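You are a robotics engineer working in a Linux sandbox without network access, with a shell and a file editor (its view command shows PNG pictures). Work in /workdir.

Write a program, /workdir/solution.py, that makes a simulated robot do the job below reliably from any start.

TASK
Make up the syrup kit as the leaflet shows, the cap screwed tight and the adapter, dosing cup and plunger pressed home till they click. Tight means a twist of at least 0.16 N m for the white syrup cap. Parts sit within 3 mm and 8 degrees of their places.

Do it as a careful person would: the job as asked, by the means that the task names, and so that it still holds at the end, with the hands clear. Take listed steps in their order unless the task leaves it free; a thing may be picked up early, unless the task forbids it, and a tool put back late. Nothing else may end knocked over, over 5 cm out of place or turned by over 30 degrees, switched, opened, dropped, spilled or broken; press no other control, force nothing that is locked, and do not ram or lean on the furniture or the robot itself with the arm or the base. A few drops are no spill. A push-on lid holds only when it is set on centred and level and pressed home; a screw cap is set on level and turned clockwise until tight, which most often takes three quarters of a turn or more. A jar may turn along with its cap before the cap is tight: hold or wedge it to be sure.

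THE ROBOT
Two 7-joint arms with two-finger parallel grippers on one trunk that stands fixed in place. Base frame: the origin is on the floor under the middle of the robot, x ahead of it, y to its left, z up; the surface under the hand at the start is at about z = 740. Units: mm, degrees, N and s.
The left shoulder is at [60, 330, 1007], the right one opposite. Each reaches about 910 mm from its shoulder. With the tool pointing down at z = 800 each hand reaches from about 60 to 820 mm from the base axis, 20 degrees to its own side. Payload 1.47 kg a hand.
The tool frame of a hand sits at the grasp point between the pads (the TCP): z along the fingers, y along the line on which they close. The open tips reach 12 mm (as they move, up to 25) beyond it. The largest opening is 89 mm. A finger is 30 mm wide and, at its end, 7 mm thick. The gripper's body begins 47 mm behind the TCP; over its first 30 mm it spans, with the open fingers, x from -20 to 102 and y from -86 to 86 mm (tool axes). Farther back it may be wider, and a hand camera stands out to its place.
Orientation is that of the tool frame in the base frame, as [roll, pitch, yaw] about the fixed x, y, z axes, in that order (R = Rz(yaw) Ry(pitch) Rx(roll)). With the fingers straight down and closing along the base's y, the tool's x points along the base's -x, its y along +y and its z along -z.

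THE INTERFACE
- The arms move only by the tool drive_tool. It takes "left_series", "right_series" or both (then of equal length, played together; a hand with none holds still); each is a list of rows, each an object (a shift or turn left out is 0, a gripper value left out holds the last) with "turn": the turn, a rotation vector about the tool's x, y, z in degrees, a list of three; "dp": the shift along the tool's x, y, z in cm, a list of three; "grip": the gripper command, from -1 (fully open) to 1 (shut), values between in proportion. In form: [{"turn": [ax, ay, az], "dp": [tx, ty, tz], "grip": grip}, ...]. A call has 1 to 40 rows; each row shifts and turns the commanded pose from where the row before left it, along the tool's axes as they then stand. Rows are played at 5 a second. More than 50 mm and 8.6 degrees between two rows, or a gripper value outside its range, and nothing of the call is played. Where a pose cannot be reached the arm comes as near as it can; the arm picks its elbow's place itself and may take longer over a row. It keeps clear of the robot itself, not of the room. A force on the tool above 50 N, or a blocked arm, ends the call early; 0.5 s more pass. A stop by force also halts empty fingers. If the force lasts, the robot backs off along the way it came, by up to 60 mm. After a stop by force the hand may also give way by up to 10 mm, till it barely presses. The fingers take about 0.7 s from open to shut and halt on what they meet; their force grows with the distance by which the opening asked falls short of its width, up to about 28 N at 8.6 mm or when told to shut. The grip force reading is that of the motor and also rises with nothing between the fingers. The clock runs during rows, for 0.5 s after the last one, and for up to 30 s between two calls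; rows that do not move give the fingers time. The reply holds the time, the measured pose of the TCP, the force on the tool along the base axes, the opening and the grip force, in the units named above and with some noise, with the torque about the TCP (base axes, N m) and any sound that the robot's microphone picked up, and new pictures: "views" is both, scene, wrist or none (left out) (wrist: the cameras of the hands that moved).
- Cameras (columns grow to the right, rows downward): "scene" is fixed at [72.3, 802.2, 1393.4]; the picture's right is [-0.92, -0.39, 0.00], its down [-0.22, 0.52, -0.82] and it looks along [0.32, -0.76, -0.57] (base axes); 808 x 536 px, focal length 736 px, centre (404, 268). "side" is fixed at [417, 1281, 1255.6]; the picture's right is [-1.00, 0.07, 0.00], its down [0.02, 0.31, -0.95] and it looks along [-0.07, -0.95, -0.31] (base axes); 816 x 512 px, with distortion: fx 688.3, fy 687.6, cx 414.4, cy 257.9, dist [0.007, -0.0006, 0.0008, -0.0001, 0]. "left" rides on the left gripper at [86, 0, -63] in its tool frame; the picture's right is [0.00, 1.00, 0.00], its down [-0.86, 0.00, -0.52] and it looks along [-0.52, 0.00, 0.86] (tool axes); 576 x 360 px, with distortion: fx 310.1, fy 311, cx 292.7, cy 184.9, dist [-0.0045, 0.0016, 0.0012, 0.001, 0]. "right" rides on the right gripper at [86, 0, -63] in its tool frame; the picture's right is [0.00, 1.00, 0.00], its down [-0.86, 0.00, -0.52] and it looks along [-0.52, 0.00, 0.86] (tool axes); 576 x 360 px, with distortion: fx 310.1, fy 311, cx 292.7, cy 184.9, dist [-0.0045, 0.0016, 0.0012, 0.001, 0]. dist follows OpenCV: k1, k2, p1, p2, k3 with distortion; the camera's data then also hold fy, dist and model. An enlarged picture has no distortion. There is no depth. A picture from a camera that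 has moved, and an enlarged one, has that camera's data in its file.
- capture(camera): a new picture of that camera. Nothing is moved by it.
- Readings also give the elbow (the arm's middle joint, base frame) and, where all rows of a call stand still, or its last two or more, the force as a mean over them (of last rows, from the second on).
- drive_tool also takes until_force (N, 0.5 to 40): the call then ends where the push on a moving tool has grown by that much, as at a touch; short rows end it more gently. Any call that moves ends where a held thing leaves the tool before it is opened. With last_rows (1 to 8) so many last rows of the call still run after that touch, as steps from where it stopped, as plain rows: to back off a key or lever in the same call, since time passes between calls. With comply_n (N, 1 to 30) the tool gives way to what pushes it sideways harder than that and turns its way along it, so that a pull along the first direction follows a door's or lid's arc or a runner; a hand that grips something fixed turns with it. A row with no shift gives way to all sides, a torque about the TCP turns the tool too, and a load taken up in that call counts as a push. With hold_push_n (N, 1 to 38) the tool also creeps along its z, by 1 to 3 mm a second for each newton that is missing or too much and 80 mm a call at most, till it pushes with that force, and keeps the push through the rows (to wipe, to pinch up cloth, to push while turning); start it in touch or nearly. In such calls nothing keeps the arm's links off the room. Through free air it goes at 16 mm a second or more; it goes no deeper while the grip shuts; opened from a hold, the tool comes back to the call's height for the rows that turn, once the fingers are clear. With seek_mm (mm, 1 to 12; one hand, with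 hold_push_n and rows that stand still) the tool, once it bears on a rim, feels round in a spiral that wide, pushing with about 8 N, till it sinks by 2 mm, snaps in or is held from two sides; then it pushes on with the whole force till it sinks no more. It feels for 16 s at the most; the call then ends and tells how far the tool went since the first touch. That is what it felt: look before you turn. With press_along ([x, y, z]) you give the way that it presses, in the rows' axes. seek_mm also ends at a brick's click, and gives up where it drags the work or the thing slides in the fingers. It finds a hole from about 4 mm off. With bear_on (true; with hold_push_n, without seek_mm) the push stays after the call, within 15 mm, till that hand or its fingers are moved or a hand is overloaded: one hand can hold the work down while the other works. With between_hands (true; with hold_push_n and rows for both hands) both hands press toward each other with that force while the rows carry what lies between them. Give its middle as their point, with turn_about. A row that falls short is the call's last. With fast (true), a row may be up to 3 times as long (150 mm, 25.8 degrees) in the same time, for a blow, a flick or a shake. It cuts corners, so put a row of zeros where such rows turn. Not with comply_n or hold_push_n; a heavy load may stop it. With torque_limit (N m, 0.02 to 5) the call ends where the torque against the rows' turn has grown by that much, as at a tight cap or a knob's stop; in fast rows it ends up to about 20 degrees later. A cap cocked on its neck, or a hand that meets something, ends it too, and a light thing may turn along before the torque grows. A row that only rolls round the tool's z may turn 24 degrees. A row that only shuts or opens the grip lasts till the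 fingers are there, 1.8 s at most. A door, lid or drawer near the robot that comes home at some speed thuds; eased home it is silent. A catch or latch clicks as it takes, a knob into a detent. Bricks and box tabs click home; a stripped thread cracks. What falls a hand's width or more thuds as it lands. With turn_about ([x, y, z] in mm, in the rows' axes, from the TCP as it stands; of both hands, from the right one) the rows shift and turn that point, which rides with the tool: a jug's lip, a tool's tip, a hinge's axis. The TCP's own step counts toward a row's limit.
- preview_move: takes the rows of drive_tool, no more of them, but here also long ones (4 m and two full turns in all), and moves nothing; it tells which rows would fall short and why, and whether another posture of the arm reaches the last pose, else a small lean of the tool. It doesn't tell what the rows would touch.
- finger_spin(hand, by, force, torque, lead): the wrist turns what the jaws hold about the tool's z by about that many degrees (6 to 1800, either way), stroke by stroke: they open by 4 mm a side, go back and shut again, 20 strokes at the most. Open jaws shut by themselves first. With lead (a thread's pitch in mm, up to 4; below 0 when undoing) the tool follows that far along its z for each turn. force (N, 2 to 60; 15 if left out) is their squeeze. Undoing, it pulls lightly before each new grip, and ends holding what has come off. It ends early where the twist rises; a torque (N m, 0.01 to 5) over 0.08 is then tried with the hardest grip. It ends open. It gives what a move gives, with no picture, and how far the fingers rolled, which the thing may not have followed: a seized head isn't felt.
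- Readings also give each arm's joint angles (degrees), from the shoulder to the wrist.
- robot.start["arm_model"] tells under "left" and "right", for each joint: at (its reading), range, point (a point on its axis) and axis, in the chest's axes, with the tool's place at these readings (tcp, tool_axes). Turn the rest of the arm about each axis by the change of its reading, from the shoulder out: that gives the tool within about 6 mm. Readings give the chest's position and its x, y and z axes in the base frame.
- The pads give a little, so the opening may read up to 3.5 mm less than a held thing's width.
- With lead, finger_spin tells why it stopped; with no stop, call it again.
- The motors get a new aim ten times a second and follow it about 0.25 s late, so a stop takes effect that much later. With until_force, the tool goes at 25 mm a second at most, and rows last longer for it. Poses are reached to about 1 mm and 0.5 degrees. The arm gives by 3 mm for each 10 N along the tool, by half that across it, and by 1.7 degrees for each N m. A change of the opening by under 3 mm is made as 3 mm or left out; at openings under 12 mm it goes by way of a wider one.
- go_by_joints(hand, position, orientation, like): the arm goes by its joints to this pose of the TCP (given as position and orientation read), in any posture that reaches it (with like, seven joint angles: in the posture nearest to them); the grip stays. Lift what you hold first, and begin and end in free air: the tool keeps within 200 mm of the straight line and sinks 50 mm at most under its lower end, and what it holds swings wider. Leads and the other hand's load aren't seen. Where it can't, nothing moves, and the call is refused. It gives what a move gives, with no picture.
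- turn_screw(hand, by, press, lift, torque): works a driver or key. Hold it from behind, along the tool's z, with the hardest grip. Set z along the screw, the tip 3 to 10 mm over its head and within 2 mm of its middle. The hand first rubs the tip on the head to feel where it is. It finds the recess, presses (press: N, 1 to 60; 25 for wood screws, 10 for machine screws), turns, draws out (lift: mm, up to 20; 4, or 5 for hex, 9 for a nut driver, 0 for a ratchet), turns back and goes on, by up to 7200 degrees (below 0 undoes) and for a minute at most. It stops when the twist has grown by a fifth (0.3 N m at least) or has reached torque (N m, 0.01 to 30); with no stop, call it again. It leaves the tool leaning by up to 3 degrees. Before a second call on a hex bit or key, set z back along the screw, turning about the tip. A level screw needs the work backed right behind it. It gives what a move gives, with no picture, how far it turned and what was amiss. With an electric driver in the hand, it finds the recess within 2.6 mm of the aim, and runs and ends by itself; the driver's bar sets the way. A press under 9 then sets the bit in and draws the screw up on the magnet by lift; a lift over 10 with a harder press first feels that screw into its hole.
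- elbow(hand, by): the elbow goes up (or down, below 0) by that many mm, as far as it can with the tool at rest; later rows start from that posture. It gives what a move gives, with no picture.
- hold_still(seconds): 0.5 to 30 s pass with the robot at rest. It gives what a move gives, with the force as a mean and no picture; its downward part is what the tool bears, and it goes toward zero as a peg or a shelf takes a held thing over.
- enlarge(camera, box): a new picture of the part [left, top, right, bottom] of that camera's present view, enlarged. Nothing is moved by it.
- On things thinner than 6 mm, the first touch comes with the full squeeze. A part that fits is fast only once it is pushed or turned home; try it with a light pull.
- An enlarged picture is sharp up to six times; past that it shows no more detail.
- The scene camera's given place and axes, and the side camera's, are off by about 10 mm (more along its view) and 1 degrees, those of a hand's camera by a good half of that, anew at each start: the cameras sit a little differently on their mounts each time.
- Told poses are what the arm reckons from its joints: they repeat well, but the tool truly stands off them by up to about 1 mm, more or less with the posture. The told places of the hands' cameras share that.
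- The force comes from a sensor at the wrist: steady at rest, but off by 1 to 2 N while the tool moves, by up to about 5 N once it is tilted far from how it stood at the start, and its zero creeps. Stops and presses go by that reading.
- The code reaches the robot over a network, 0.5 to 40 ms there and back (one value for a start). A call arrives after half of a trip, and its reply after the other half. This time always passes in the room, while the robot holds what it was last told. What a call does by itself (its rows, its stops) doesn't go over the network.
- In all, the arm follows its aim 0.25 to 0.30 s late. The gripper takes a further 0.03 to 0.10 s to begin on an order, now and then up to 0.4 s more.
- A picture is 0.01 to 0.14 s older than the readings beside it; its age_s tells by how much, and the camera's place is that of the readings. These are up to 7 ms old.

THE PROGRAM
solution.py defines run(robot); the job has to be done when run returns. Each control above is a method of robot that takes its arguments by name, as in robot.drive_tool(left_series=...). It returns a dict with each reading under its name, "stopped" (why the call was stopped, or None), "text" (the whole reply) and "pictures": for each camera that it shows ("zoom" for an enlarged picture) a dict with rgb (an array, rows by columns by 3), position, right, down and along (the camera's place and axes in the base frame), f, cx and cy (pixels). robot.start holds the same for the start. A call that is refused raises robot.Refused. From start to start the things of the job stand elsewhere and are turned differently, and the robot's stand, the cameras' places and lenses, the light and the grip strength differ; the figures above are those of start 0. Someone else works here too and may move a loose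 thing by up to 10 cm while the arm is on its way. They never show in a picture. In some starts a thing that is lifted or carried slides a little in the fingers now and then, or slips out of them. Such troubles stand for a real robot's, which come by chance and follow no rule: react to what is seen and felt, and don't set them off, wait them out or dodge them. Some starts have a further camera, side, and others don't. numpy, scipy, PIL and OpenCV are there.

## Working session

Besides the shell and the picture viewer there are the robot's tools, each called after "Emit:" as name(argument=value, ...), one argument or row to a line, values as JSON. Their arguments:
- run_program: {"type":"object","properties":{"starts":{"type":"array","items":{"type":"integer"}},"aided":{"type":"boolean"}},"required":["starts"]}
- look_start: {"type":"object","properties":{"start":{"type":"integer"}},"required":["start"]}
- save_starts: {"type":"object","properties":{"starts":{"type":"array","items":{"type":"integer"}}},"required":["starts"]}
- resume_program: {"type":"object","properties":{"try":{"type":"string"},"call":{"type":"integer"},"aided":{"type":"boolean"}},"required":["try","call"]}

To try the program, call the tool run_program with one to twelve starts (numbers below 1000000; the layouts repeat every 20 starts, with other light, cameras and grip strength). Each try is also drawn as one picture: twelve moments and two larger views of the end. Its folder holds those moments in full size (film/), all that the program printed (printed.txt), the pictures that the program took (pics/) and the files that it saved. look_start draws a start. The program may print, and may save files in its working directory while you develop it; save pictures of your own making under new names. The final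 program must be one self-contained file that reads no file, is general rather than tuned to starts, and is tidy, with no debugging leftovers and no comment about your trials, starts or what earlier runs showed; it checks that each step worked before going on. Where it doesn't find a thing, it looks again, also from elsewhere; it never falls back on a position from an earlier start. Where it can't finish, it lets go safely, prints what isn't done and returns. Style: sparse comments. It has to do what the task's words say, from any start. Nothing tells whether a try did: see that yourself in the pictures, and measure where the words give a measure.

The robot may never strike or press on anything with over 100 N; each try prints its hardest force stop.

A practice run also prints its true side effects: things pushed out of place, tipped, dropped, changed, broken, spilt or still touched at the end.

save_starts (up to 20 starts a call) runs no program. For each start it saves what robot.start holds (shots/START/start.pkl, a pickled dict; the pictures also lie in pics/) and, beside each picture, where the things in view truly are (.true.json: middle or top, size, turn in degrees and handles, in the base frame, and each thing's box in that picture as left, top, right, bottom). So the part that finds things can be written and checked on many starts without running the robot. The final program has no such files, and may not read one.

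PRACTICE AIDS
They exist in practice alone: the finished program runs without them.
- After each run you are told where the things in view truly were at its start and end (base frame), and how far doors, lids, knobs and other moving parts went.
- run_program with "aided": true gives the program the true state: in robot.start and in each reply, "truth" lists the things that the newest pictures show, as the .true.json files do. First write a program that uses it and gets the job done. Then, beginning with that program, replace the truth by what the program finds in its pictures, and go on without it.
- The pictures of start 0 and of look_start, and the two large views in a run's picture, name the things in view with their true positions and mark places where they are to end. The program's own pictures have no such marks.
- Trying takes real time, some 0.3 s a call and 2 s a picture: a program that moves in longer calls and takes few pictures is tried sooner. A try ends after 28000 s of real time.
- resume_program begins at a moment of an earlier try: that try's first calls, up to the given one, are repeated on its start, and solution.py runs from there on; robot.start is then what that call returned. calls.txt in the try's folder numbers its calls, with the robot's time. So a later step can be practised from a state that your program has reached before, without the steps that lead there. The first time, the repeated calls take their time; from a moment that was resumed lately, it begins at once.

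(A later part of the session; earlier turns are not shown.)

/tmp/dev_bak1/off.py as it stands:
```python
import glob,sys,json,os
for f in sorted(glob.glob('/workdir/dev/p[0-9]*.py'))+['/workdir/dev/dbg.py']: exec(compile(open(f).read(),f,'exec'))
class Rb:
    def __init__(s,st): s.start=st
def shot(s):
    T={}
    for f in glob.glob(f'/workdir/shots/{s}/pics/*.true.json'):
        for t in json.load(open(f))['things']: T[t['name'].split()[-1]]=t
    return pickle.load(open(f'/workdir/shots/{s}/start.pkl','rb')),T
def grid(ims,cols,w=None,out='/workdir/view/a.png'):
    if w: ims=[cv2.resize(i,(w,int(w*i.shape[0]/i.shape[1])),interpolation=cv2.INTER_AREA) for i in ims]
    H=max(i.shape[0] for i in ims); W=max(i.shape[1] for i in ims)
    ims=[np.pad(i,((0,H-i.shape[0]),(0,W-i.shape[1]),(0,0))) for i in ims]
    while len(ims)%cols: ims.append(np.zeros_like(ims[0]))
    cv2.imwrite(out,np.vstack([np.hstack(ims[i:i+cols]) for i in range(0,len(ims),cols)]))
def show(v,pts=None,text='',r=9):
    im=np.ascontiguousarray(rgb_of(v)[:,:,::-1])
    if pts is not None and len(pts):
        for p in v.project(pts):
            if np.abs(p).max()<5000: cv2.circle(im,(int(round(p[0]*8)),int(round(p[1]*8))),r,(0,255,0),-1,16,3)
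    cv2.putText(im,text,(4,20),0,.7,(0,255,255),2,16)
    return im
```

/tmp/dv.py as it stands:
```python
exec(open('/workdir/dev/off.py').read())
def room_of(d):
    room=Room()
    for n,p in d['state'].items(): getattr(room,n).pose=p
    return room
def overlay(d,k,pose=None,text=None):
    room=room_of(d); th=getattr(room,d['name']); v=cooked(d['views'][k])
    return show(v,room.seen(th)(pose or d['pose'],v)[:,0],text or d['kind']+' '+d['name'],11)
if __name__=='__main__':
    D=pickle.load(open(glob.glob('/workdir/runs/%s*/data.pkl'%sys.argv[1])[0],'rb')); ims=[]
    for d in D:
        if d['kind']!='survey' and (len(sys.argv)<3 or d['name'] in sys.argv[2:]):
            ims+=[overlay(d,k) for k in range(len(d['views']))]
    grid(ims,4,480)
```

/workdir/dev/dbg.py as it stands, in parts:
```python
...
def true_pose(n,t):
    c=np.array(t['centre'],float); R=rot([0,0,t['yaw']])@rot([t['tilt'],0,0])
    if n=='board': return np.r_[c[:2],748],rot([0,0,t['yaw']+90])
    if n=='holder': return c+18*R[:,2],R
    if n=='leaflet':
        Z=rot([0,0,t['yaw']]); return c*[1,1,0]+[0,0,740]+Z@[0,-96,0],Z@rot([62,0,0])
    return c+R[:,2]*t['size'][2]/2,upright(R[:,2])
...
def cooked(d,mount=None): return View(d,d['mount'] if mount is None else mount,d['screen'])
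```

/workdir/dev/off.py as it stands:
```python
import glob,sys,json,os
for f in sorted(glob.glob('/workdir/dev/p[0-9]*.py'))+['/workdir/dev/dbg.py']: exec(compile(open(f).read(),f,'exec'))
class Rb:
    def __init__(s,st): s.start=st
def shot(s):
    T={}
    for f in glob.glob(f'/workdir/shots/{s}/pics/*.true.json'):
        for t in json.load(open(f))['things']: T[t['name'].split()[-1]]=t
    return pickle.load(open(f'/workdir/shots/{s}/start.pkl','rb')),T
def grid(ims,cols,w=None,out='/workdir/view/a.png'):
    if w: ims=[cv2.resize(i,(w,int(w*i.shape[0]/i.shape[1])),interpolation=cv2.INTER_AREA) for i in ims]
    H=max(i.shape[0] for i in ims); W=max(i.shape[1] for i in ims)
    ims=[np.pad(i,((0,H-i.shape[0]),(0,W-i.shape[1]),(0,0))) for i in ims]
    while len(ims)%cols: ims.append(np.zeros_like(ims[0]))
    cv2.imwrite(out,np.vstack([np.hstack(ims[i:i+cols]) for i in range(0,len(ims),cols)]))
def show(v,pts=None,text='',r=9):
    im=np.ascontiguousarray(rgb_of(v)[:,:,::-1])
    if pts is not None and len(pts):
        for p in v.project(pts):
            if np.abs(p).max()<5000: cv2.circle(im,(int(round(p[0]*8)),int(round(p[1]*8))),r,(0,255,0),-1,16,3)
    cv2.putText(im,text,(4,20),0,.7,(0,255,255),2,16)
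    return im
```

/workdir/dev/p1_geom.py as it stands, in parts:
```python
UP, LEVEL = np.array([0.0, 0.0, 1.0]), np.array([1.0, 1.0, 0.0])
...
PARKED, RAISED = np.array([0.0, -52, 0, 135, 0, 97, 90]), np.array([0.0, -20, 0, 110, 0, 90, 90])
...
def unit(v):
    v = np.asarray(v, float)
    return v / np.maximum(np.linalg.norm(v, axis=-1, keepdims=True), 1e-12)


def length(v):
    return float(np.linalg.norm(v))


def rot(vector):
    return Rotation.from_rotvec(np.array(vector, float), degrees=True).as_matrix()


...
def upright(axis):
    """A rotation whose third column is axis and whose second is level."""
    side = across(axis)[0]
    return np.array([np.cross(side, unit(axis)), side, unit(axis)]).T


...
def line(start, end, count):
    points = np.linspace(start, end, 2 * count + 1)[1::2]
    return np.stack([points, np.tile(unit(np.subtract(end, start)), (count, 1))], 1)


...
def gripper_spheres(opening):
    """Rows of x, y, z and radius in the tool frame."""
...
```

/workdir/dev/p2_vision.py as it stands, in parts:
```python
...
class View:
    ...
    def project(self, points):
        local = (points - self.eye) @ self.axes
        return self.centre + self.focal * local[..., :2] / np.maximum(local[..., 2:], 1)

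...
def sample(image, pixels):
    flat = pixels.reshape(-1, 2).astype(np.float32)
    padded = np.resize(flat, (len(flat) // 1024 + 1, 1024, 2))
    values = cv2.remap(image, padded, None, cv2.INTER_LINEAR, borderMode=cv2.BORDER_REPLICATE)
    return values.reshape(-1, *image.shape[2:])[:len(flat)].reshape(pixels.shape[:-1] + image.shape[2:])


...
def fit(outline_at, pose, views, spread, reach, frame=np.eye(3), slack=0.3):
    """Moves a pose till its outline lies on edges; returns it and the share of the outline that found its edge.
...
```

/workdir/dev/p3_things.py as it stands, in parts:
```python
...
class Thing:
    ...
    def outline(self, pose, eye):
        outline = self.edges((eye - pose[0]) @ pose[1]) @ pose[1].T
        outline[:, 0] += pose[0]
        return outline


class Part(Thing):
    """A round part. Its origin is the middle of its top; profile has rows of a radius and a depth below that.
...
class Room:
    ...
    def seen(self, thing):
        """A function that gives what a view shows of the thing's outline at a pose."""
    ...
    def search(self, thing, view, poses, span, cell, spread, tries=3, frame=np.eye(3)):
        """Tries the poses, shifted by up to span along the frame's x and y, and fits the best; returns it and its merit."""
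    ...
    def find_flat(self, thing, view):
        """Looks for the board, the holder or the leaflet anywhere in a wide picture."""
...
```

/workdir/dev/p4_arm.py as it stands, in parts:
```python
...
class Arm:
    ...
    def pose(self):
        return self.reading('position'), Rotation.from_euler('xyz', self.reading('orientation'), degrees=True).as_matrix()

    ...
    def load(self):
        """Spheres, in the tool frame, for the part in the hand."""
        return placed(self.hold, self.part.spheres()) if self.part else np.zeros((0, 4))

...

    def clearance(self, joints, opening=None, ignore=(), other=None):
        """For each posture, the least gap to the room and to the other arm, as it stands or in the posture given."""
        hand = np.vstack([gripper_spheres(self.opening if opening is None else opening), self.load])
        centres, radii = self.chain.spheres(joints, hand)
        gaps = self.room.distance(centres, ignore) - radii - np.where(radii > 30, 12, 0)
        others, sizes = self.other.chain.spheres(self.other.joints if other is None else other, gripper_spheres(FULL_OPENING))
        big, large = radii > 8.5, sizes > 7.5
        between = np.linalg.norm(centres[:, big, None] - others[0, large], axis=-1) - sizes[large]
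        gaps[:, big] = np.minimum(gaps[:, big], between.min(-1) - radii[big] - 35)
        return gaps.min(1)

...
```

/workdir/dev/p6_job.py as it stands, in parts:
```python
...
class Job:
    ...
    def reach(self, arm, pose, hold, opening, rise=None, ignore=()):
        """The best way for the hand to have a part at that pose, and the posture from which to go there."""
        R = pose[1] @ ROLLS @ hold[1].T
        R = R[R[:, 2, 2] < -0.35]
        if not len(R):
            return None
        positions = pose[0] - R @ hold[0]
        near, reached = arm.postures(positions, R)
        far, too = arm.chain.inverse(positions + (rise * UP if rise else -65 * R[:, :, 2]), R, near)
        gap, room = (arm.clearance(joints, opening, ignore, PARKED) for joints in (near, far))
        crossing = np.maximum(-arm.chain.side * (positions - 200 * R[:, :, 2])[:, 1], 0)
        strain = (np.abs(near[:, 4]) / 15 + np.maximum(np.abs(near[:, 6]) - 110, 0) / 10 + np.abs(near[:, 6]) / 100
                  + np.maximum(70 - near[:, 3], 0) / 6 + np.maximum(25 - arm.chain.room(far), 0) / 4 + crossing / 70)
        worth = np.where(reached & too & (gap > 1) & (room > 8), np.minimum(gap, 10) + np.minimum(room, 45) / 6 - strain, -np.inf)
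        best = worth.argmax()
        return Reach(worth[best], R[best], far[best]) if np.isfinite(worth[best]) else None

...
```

Emit:
run_program(
  starts=[52,45,47,43],
  aided=true,
)

```text
start 52: the program ran to its end; ended at 810 s after 1044 calls; force stops 0; side effects: none; picture: runs/030_start52/film.png
truly, at the start (base frame, mm): beige kit holder middle [451.0, 43.0, 766.0], turned -93.0 degrees; brown syrup bottle middle [352.0, 102.0, 795.0], turned -47.0 degrees; oral syringe barrel middle [423.0, -49.0, 758.0], turned -134.0 degrees; teal neck adapter middle [441.0, 234.0, 754.0], turned -175.0 degrees; white syrup cap middle [376.0, 208.0, 758.0], turned -53.0 degrees; clear dosing cup middle [509.0, -56.0, 759.0], turned 81.0 degrees; purple plunger middle [373.0, -129.0, 788.0], turned -93.0 degrees; syrup work board middle [421.0, 44.0, 757.0], turned -93.0 degrees; syrup leaflet middle [744.0, 62.0, 873.0], turned -87.0 degrees
truly, at the end (base frame, mm): beige kit holder middle [451.0, 43.0, 766.0], turned -93.0 degrees; brown syrup bottle middle [352.0, 101.0, 795.0], turned -46.0 degrees; oral syringe barrel middle [420.0, -52.0, 758.0], turned -135.0 degrees; teal neck adapter middle [441.0, 234.0, 754.0], turned -175.0 degrees; white syrup cap middle [376.0, 208.0, 758.0], turned -53.0 degrees; clear dosing cup middle [509.0, -56.0, 759.0], turned 81.0 degrees; purple plunger middle [373.0, -129.0, 788.0], turned -93.0 degrees
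Setback: the bottle slipped out of the fingers
Setback: there is no way to bring the bottle to its place
Setback: there is no way to bring the bottle to its place
Setback: there is no way to bring the bottle to its place
Setback: there is no way to bring the bottle to its place
Setback: there is no way to bring the bottle to its place
Setback: there is no way to bring the bottle to its place
Setback: there is no way to bring the bottle to its place
Setback: there is no way to bring the bottle to its place
Setback: there is no way to bring the bottle to its place
Not done: bottle, adapter, cap, cup, barrel, plunger

start 45: the program ran to its end; ended at 800 s after 1119 calls; force stops 0; side effects: none; picture: runs/030_start45/film.png
truly, at the start (base frame, mm): beige kit holder middle [512.0, 21.0, 766.0], turned -91.0 degrees; brown syrup bottle middle [521.0, -98.0, 795.0], turned -177.0 degrees; oral syringe barrel middle [387.0, -147.0, 758.0], turned -34.0 degrees; teal neck adapter middle [655.0, -2.0, 746.0], turned -109.0 degrees; white syrup cap middle [451.0, 115.0, 758.0], turned -93.0 degrees; clear dosing cup middle [385.0, -41.0, 759.0], turned 33.0 degrees; purple plunger middle [439.0, -153.0, 788.0], turned -91.0 degrees; syrup work board middle [482.0, 21.0, 757.0], turned -91.0 degrees
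truly, at the end (base frame, mm): beige kit holder middle [512.0, 21.0, 766.0], turned -91.0 degrees; brown syrup bottle middle [523.0, -97.0, 795.0], turned -165.0 degrees; oral syringe barrel middle [383.0, -145.0, 758.0], turned -34.0 degrees; teal neck adapter middle [655.0, -2.0, 746.0], turned -109.0 degrees; white syrup cap middle [451.0, 115.0, 758.0], turned -93.0 degrees; clear dosing cup middle [385.0, -41.0, 759.0], turned 33.0 degrees; purple plunger middle [439.0, -153.0, 788.0], turned -91.0 degrees
Setback: there is no way to bring the bottle to its place
Setback: there is no way to bring the bottle to its place
Setback: there is no way to bring the bottle to its place
Setback: there is no way to bring the bottle to its place
Setback: the bottle slipped out of the fingers
Setback: there is no way to bring the bottle to its place
Setback: there is no way to bring the bottle to its place
Setback: the bottle slipped out of the fingers
Setback: the bottle slipped out of the fingers
Setback: the bottle slipped out of the fingers
Not done: bottle, adapter, cap, cup, barrel, plunger

start 47: the program ran to its end; ended at 679 s after 932 calls; force stops 0; side effects: none; picture: runs/030_start47/film.png
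truly, at the start (base frame, mm): beige kit holder middle [408.0, 171.0, 766.0], turned -89.0 degrees; brown syrup bottle middle [261.0, 404.0, 795.0], turned 171.0 degrees; oral syringe barrel middle [487.0, 84.0, 758.0], turned -166.0 degrees; teal neck adapter middle [288.0, 328.0, 754.0], turned -2.0 degrees; white syrup cap middle [243.0, 160.0, 758.0], turned -74.0 degrees; clear dosing cup middle [450.0, -149.0, 759.0], turned 34.0 degrees; purple plunger middle [342.0, -6.0, 788.0], turned -89.0 degrees; syrup leaflet middle [727.0, 43.0, 873.0], turned -109.0 degrees; syrup work board middle [378.0, 170.0, 757.0], turned -89.0 degrees
truly, at the end (base frame, mm): beige kit holder middle [408.0, 171.0, 766.0], turned -89.0 degrees; brown syrup bottle middle [393.0, 306.0, 768.0], turned 31.0 degrees; oral syringe barrel middle [483.0, 83.0, 758.0], turned -167.0 degrees; teal neck adapter middle [288.0, 328.0, 754.0], turned -2.0 degrees; white syrup cap middle [243.0, 160.0, 758.0], turned -74.0 degrees; clear dosing cup middle [450.0, -149.0, 759.0], turned 34.0 degrees; purple plunger middle [342.0, -6.0, 788.0], turned -89.0 degrees; syrup work board middle [378.0, 170.0, 757.0], turned -89.0 degrees
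Setback: there is no way to bring the bottle to its place
Setback: the bottle is not where it was
Setback: the bottle is not where it was
Setback: the bottle is not where it was
Setback: the bottle is not where it was
Setback: the bottle is not where it was
Setback: the bottle is not where it was
Setback: the bottle is not where it was
Setback: the bottle is not where it was
Setback: the bottle is not where it was
Not done: bottle, adapter, cap, cup, barrel, plunger

start 43: the program ran to its end; ended at 839 s after 1101 calls; force stops 0; side effects: none; picture: runs/030_start43/film.png
truly, at the start (base frame, mm): beige kit holder middle [571.0, -65.0, 766.0], turned -88.0 degrees; brown syrup bottle middle [533.0, 48.0, 795.0], turned 178.0 degrees; oral syringe barrel middle [695.0, -94.0, 755.0], turned 44.0 degrees; teal neck adapter middle [594.0, 214.0, 754.0], turned 43.0 degrees; white syrup cap middle [508.0, 129.0, 758.0], turned 146.0 degrees; clear dosing cup middle [597.0, -283.0, 759.0], turned -39.0 degrees; purple plunger middle [507.0, -243.0, 788.0], turned -88.0 degrees; syrup work board middle [541.0, -67.0, 757.0], turned -88.0 degrees
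truly, at the end (base frame, mm): beige kit holder middle [571.0, -65.0, 766.0], turned -88.0 degrees; brown syrup bottle middle [439.0, -75.0, 768.0], turned -90.0 degrees; oral syringe barrel middle [695.0, -94.0, 755.0], turned 44.0 degrees; teal neck adapter middle [594.0, 214.0, 754.0], turned 43.0 degrees; white syrup cap middle [438.0, 169.0, 758.0], turned 146.0 degrees; clear dosing cup middle [597.0, -283.0, 759.0], turned -39.0 degrees; purple plunger middle [507.0, -243.0, 788.0], turned -88.0 degrees
Setback: there is no way to bring the bottle to its place
Setback: there is no way to bring the bottle to its place
Setback: there is no way to bring the bottle to its place
Setback: there is no way to bring the bottle to its place
Setback: there is no way to bring the bottle to its place
Setback: there is no way to bring the bottle to its place
Setback: the bottle has moved
Setback: the bottle has moved
Setback: there is no way to bring the bottle to its place
Setback: there is no way to bring the bottle to its place
Not done: bottle, adapter, cap, cup, barrel, plunger
```

```bash
cd /workdir; grep -v "find_holder\|-> True" runs/030_start47/log.txt | head -32 | cut -c1-200; echo; grep -v "find_holder\|-> True" runs/030_start43/log.txt | grep -n -B12 -A12 "has moved" | head -60| cut -c1-200; grep -h -B1 "slipped" runs/030_start45/log.txt runs/030_start52/log.txt | cut -c1-200
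```

```text
#0 free_hands
mount [ 2.06  4.62  0.79 -0.26  0.03  0.42] err [ 0.06 -0.37  0.25] 0.0
mount [ 5.33 -5.95 -3.26 -0.18  0.18  0.14] err [ 0.65 -0.72 -0.55] 0.0
   -> False err [ 1.05 -1.82 -2.02] 0.1
#136 pick_up bottle
  #146 look l bottle sup 0.81 moved [-0.27  0.75  0.61] 1.2 err [-0.27  0.75  0.61] 1.2
  #152 look_in_hand l bottle sup 0.56 moved [-0.44  0.1   0.32] 1.0 err [-0.62  0.62  0.64] 1.0
#154 set_in left bottle
   -> False err [ 1.05 -1.82 -2.02] 0.1
#157 set_in left bottle
   -> False err [ 1.05 -1.82 -2.02] 0.1
#159 set_in left bottle
Setback: there is no way to bring the bottle to its place
#159 free_hands
   -> False err [ 1.05 -1.82 -2.02] 0.1
#162 put_down left 
     l drive t 178.3 [366.7, 355.5, 776.0] F [0.2, -0.1, -1.4] Tz 0.0 w 24.8 stop 6 (left): FORCE
#238 pick_up bottle
  #248 look r bottle sup 0.00 moved [0. 0. 0.] 0.0 err [0. 0. 0.] 0.0
Setback: the bottle is not where it was
#248 free_hands
   -> False err [ 0.41 -0.78 -0.28] 0.0
   -> False err [ 0.41 -0.78 -0.28] 0.0
   -> False err [ 0.41 -0.78 -0.28] 0.0
#316 pick_up bottle
  #326 look r bottle sup 0.00 moved [0. 0. 0.] 0.0 err [0. 0. 0.] 0.0
Setback: the bottle is not where it was
#326 free_hands
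#399 pick_up bottle
  #409 look r bottle sup 0.00 moved [0. 0. 0.] 0.0 err [0. 0. 0.] 0.0
Setback: the bottle is not where it was
#409 free_hands

71-  #684 look_in_hand r bottle sup 0.46 moved [-0.02  0.25 -0.05] 1.1 err [0.68 0.97 1.66] 1.6
72-#686 set_in right bottle
73-#690 set_in right bottle
74-#693 set_in right bottle
75-Setback: there is no way to bring the bottle to its place
76-#693 free_hands
77-#696 put_down right 
78-     r drive t 560.2 [433.2, -62.8, 787.7] F [-0.4, 0.6, -1.0] Tz -0.05 w 39.8 stop 6 (right): FORCE
79-   -> False err [ 1.29 -3.43 -1.12] 0.3
80-#765 pick_up bottle
81-  #775 look r bottle sup 0.73 moved [0.31 1.06 1.54] 0.3 err [0.31 1.06 1.54] 0.3
82-  #782 look_in_hand r bottle sup 0.56 moved [-3.23  0.64 -1.02] 4.0 err [1.79 1.72 4.38] 4.4
83:Setback: the bottle has moved
84-#782 free_hands
85-#854 pick_up bottle
86-  #864 look r bottle sup 0.73 moved [0.34 1.23 1.73] 0.3 err [0.34 1.23 1.73] 0.3
87-  #869 look_in_hand r bottle sup 0.54 moved [-0.84  0.54  4.39] 4.4 err [ 3.72  2.04 -0.58] 4.1
88:Setback: the bottle has moved
89-#869 free_hands
90-   -> False err [-0.08 -1.17 -1.05] 0.3
91-   -> False err [-2.58  1.23 -0.38] 0.2
92-#956 pick_up bottle
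93-  #965 look r bottle sup 0.72 moved [0.38 1.01 1.69] 0.3 err [0.38 1.01 1.69] 0.3
94-  #972 look_in_hand r bottle sup 0.66 moved [-2.35  0.86 -0.3 ] 3.4 err [1.62 1.66 3.77] 3.7
95-#974 set_in right bottle
96-#978 set_in right bottle
97-#981 set_in right bottle
98-Setback: there is no way to bring the bottle to its place
99-#981 free_hands
100-#984 put_down right 
     r drive t 469.0 [520.9, -99.0, 925.4] F [-0.3, 0.2, -0.3] Tz -0.01 w 0.0 stop 4 (right): the held thing left the tool
Setback: the bottle slipped out of the fingers
--
     r drive t 676.5 [523.0, -98.1, 881.8] F [-0.3, 0.2, 0.4] Tz 0.0 w 0.0 stop 5 (right): the held thing left the tool
Setback: the bottle slipped out of the fingers
--
     r drive t 742.5 [522.1, -99.7, 925.4] F [0.2, -0.4, 0.7] Tz -0.01 w 0.0 stop 4 (right): the held thing left the tool
Setback: the bottle slipped out of the fingers
--
     r drive t 792.9 [523.3, -96.3, 877.9] F [0.1, -0.3, 0.3] Tz -0.01 w 0.0 stop 5 (right): the held thing left the tool
Setback: the bottle slipped out of the fingers
--
     l drive t 162.7 [351.7, 101.8, 917.6] F [-0.1, 0.2, 0.2] Tz 0.0 w 0.0 stop 3 (left): the held thing left the tool
Setback: the bottle slipped out of the fingers
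```

```bash
cd /workdir; python3 - <<'E'
p='dev/p4_arm.py'; s=open(p).read()
s=s.replace('''    def clearance(self, joints, opening=None, ignore=(), other=None):
        """For each posture, the least gap to the room and to the other arm, as it stands or in the posture given."""
        hand = np.vstack([gripper_spheres(self.opening if opening is None else opening), self.load])
''','''    def clearance(self, joints, opening=None, ignore=()):
        """For each posture, the least gap to the room and the other arm.

        With an opening given, it is for a plan: the hand is taken to be empty and the other arm parked.
        """
        planned = opening is not None
        hand = gripper_spheres(opening) if planned else np.vstack([gripper_spheres(self.opening), self.load])
''').replace("self.other.joints if other is None else other","PARKED if planned else self.other.joints")
open(p,'w').write(s)
p='dev/p6_job.py'; s=open(p).read()
s=s.replace("gap, room = (arm.clearance(joints, opening, ignore, PARKED) for joints in (near, far))","gap, room = arm.clearance(near, opening, ignore), arm.clearance(far, opening, ignore)")
open(p,'w').write(s)
E
cat > /tmp/a.py <<'E'
exec(open('/tmp/dv.py').read().split("if __name__")[0])
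ims=[]
for s in (47,43):
  D=pickle.load(open('/workdir/runs/030_start%d/data.pkl'%s,'rb'))
  for d in D:
    if d['kind']=='survey':
        room=room_of(d); v=cooked(d['wide']); pose,m=room.find_flat(room.holder,v); tp=true_pose('holder',d['T']['holder'])
        z=cooked(d['kitview']); p2,m2=room.search(room.holder,z,[tp],8,1.0,[5,5,1,.1,.1,3])
        print(s,d['round'],d['hand'][0],'%.2f %.0f | %.2f'%(m,length(pose[0]-tp[0]),m2),end=' ; ')
        if m<.5 or m2<.62: ims+=[show(v,room.holder.outline(pose,v.eye)[:,0],'%.2f'%m,5),show(z,room.holder.outline(p2 or tp,v.eye)[:,0],'%.2f'%m2)]
grid(ims[:16],4,480)
E
OMP_NUM_THREADS=1 python3 /tmp/a.py
```

```text
47 2 l 0.70 1 | 0.86 ; 47 2 l 0.73 2 | 0.86 ; 47 2 r 0.78 4 | 0.92 ; 47 2 r 0.37 299 | 0.00 ; 47 3 l 0.66 4 | 0.86 ; 47 3 l 0.82 4 | 0.84 ; 47 3 r 0.93 2 | 1.00 ; 47 4 l 0.35 294 | 0.28 ; 47 4 r 0.31 295 | 0.38 ; 47 4 r 0.47 295 | 0.82 ; 47 5 l 0.72 4 | 0.88 ; 47 5 r 0.88 3 | 0.89 ; 47 5 r 0.93 1 | 1.00 ; 47 6 l 0.70 1 | 0.86 ; 47 6 l 0.73 3 | 0.81 ; 47 6 r 0.80 4 | 0.91 ; 47 6 r 0.36 299 | 0.00 ; 47 7 l 0.68 4 | 0.88 ; 47 7 l 0.79 4 | 0.84 ; 47 7 r 0.94 1 | 1.00 ; 47 8 l 0.34 295 | 0.26 ; 47 8 r 0.36 290 | 0.41 ; 47 8 r 0.47 295 | 0.80 ; 47 9 l 0.80 4 | 0.85 ; 47 9 r 0.88 2 | 0.89 ; 47 9 r 0.90 1 | 1.00 ; 47 10 l 0.70 1 | 0.88 ; 47 10 l 0.72 3 | 0.85 ; 47 10 r 0.77 4 | 0.92 ; 47 10 r 0.35 300 | 0.00 ; 47 11 l 0.67 4 | 0.88 ; 47 11 l 0.78 4 | 0.83 ; 47 11 r 0.92 2 | 1.00 ; 43 2 l 1.00 2 | 1.00 ; 43 2 l 0.42 225 | 0.24 ; 43 2 r 0.76 3 | 0.91 ; 43 2 r 0.37 222 | 0.91 ; 43 3 l 0.93 3 | 1.00 ; 43 3 r 0.76 3 | 0.94 ; 43 3 r 0.77 2 | 0.97 ; 43 4 l 0.30 46 | 0.25 ; 43 4 l 0.45 5 | 0.62 ; 43 4 r 0.36 225 | 0.45 ; 43 5 l 0.98 1 | 1.00 ; 43 5 l 1.00 2 | 1.00 ; 43 5 r 0.73 2 | 0.92 ; 43 6 l 1.00 2 | 1.00 ; 43 6 l 0.42 224 |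 0.24 ; 43 6 r 0.79 3 | 0.90 ; 43 6 r 0.38 221 | 0.89 ; 43 7 l 0.90 3 | 1.00 ; 43 7 r 0.72 3 | 0.90 ; 43 7 r 0.76 2 | 0.96 ; 43 8 l 1.00 3 | 1.00 ; 43 8 l 0.46 5 | 0.64 ; 43 8 r 0.35 225 | 0.41 ; 43 9 l 0.95 2 | 1.00 ; 43 9 l 1.00 2 | 1.00 ; 43 9 r 0.74 2 | 0.92 ; 43 10 l 1.00 2 | 1.00 ; 43 10 l 0.41 225 | 0.29 ; 43 10 r 0.78 3 | 0.91 ; 43 10 r 0.36 221 | 0.90 ; 43 11 l 0.91 3 | 1.00 ; 43 11 r 0.74 3 | 0.94 ; 43 11 r 0.75 2 | 0.97 ; 
```

View /workdir/view/a.png

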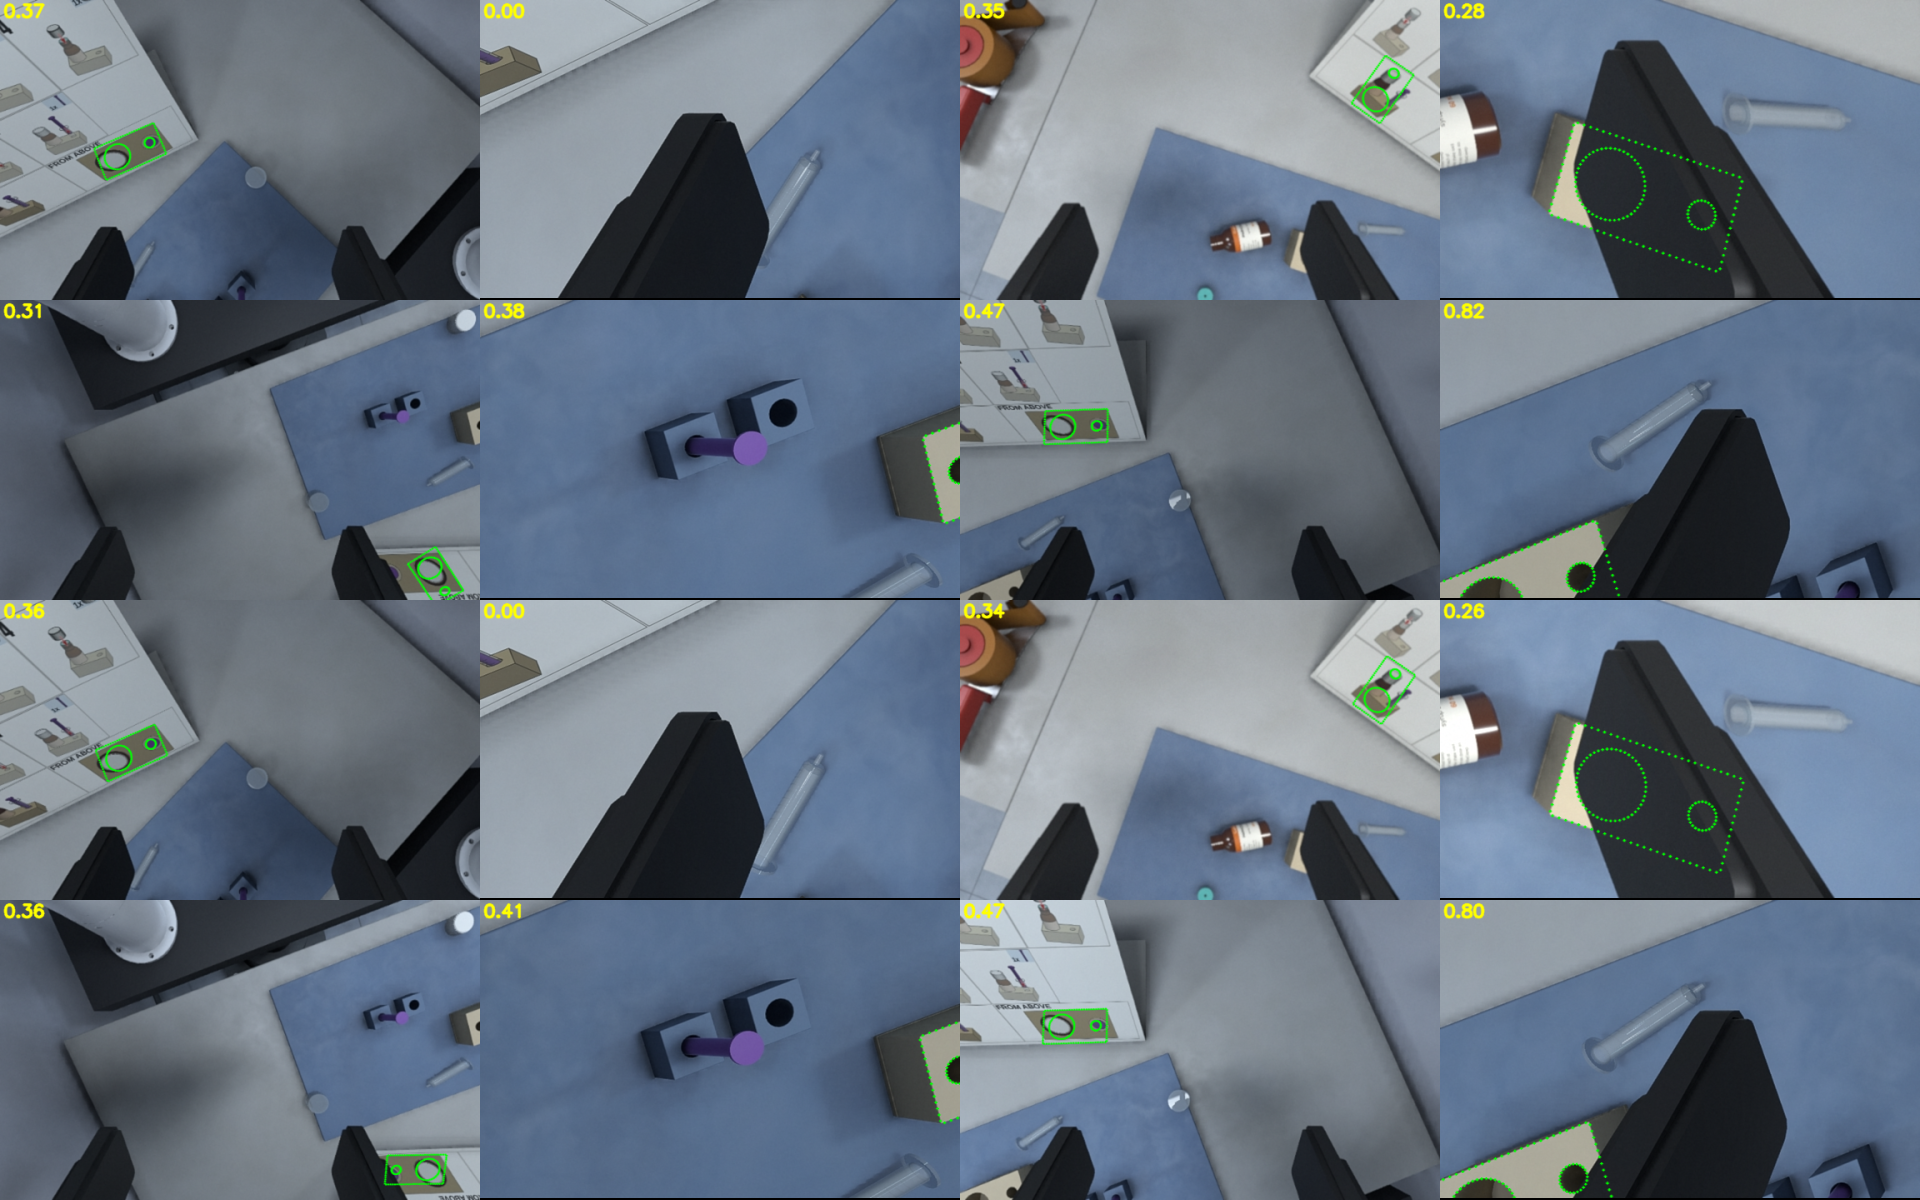

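```bash
cd /workdir; cat > /tmp/a.py <<'E'
exec(open('/tmp/dv.py').read().split("if __name__")[0])
ims=[]
D=pickle.load(open('/workdir/runs/030_start43/data.pkl','rb'))
for d in D:
    if d.get('n') in(775,782): ims+=[overlay(d,k) for k in range(len(d['views']))]
D=pickle.load(open('/workdir/runs/030_start47/data.pkl','rb'))
for d in D:
    if d.get('n') in(152,248): ims+=[overlay(d,k) for k in range(len(d['views']))]
grid(ims,3,640)
E
OMP_NUM_THREADS=1 python3 /tmp/a.py
```

```text
(no output)
```

View /workdir/view/a.png

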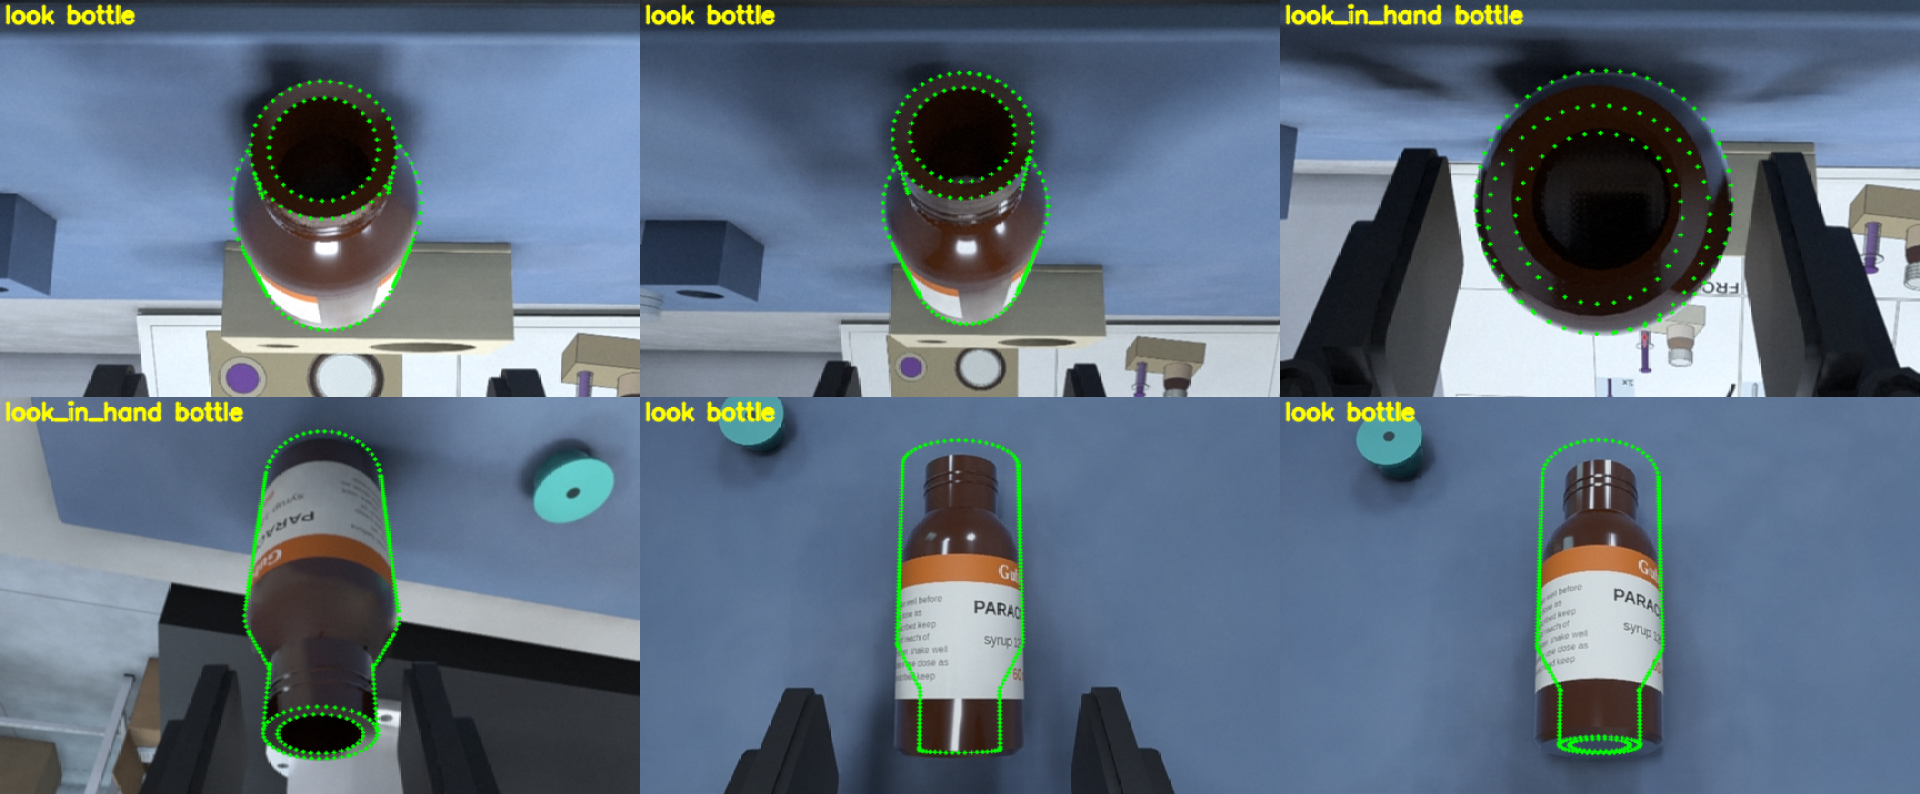

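```bash
cd /workdir; cat > /tmp/a.py <<'E'
exec(open('/tmp/dv.py').read().split("if __name__")[0])
ims=[]
D=pickle.load(open('/workdir/runs/030_start47/data.pkl','rb'))
d=[d for d in D if d.get('n')==248][0]
room=room_of(d); b=room.bottle; p=d['start']; ax=-p[1][:,2]; p=p[0]+94*ax,upright(ax); V=[cooked(v) for v in d['views']]
for r in (4,2,1): p,s=fit(room.seen(b),p,V,[3,3,1,1,1,1],r)
print(p[0],p[1][:,2],s)
v=V[0]; side=p[1][:,1]
dd=np.arange(-4,100,.1); rr=np.arange(-24,24,.1)
P=p[0]-dd[None,:,None]*p[1][:,2]+rr[:,None,None]*side
im=(np.exp(sample(v.shade,v.project(P)))-10).clip(0,255).astype('u1')[:,:,::-1].copy()
im=cv2.resize(im,None,fx=1.6,fy=1.6)
for r,dp in [(12.47,0),(12.47,18),(15.3,21),(18,25.5),(19.6,29.5),(20.1,32),(20.1,92.5),(18.6,94)]:
    for sg in(1,-1): cv2.circle(im,(int((dp+4)*16),int((24+sg*r)*16)),3,(0,255,0),-1)
for k in range(0,100,10): cv2.line(im,((k+4)*16,0),((k+4)*16,20),(0,255,255))
cv2.imwrite('/workdir/view/a.png',im)
for v in V:
    n=unit((v.eye-p[0])-((v.eye-p[0])@p[1][:,2])*p[1][:,2])
    for a in(-30,30):
        L=sample(v.shade,v.project(p[0]-dd[:,None]*p[1][:,2]+20.1*rot(a*p[1][:,2])@n)); g=np.linalg.norm(ndimage.gaussian_filter1d(L,3,axis=0,order=1),axis=1)
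        print(dd[(g==ndimage.maximum_filter1d(g,30))&(g>.04)])
E
OMP_NUM_THREADS=1 python3 /tmp/a.py
```

```text
[369.88 345.11 768.36] [-0.51  0.86 -0.  ] 0.5501222493887531
[ 5.2 11.2 14.2 21.8 28.9 30.6 35.6 44.  48.5 56.1 68.6 70.8 77.7 93.1]
[ 5.4 10.1 14.  21.8 35.6 44.  53.3 62.1 77.6 93.1]
[ 8.5 15.3 18.2 24.9 31.4 35.9 44.  48.5 66.8 70.9 77.7 94. ]
[ 8.8 13.3 17.4 25.  35.6 44.  53.4 60.3 62.2 77.6 94. ]
```

View /workdir/view/a.png

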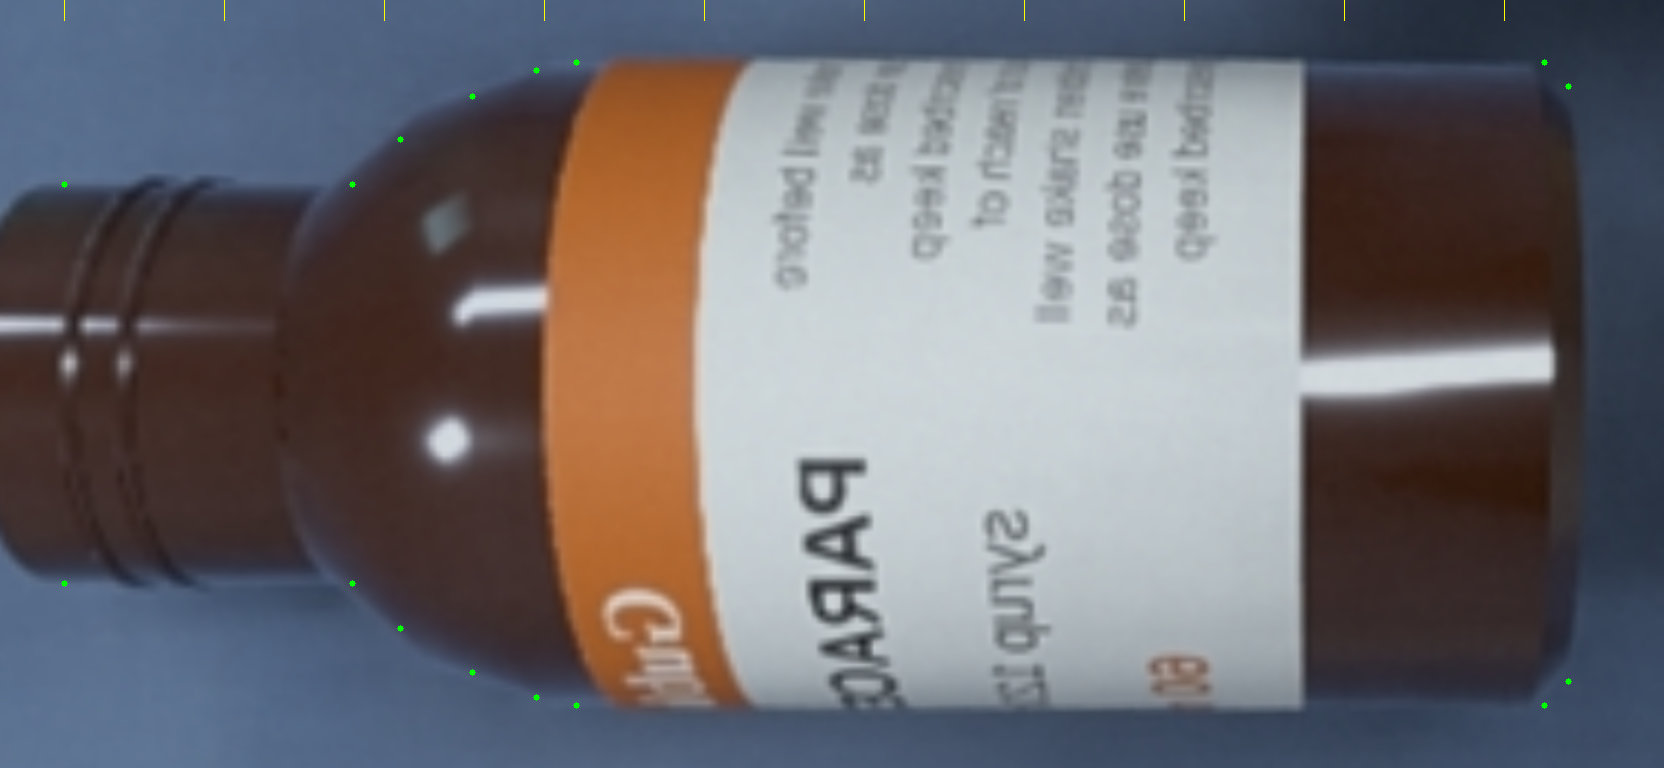

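```bash
cd /workdir; cat > /tmp/prof.py <<'E'
exec(open('/tmp/dv.py').read().split("if __name__")[0])
def load(name,pat,mx=14):
    out=[]
    for f in sorted(glob.glob('/workdir/runs/'+pat+'*/data.pkl')):
        out+=[d for d in pickle.load(open(f,'rb')) if d.get('name')==name and d.get('sup',1)>0 and d['views']]
    return out[::max(1,len(out)//mx)]
def score(make,D):
    tot=[]
    for d in D:
        room=room_of(d); th=make(); getattr(room,th.name).pose=None
        V=d.setdefault('V',[cooked(v) for v in d['views']]); p=d['pose']
        best=max((fit(room.seen(th),(p[0]+dz*UP,p[1]),V,[2,2,2,1,1,0],1.) for dz in(-.6,.6)),key=lambda r:r[1])
        tot.append(best[1])
    return np.array(tot)
if __name__=='__main__':
  D=load('bottle','029'); S=(1,0)
  for rb,rl,o,ch in [(20.1,20.1,0,0),(19.9,20.2,0,0),(19.9,20.2,-.6,0),(19.9,20.2,.6,0),(20.0,20.2,0,0),(20.1,20.2,-.3,0),(19.9,20.2,0,1)]:
    s=score(lambda:Part('bottle',[(12.47,0),(12.47,17.5),(15.3,21),(18,25.5),(19.5,30),(rb,34),(rb,92.2),(18,94)] if not ch else [(12.47,0),(12.47,17.5),(17.2,23.5),(rb,32),(rb,92.2),(18,94)],[(9.35,0,(0,1)),*((rl,d+o,S) for d in(35.6,44,77.6))],(0,0),12,10),D); print(rb,rl,o,ch,s,s.mean().round(3))
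  s=score(lambda:Room().bottle,D); print(s,s.mean())
E
OMP_NUM_THREADS=1 python3 /tmp/prof.py
```

```text
20.1 20.1 0 0 [0.75 0.66 0.81 0.87 0.76 0.66 0.79 0.88 0.75 0.4  0.83 0.84 0.8  0.64 0.79] 0.749
19.9 20.2 0 0 [0.71 0.61 0.76 0.85 0.74 0.74 0.75 0.84 0.7  0.46 0.78 0.86 0.76 0.58 0.76] 0.727
19.9 20.2 -0.6 0 [0.7  0.61 0.76 0.81 0.72 0.67 0.8  0.81 0.73 0.4  0.78 0.84 0.75 0.65 0.76] 0.72
19.9 20.2 0.6 0 [0.72 0.55 0.75 0.83 0.75 0.72 0.77 0.85 0.77 0.5  0.77 0.86 0.72 0.56 0.74] 0.724
20.0 20.2 0 0 [0.71 0.66 0.77 0.85 0.74 0.73 0.77 0.86 0.72 0.45 0.79 0.85 0.76 0.62 0.77] 0.737
20.1 20.2 -0.3 0 [0.76 0.64 0.81 0.88 0.75 0.65 0.79 0.87 0.75 0.42 0.83 0.83 0.81 0.64 0.79] 0.748
19.9 20.2 0 1 [0.73 0.61 0.78 0.86 0.73 0.74 0.77 0.85 0.7  0.45 0.8  0.85 0.77 0.6  0.72] 0.731
[0.77 0.67 0.91 0.88 0.74 0.68 0.81 0.87 0.75 0.54 0.88 0.88 0.78 0.59 0.79] 0.7693591640101326
```

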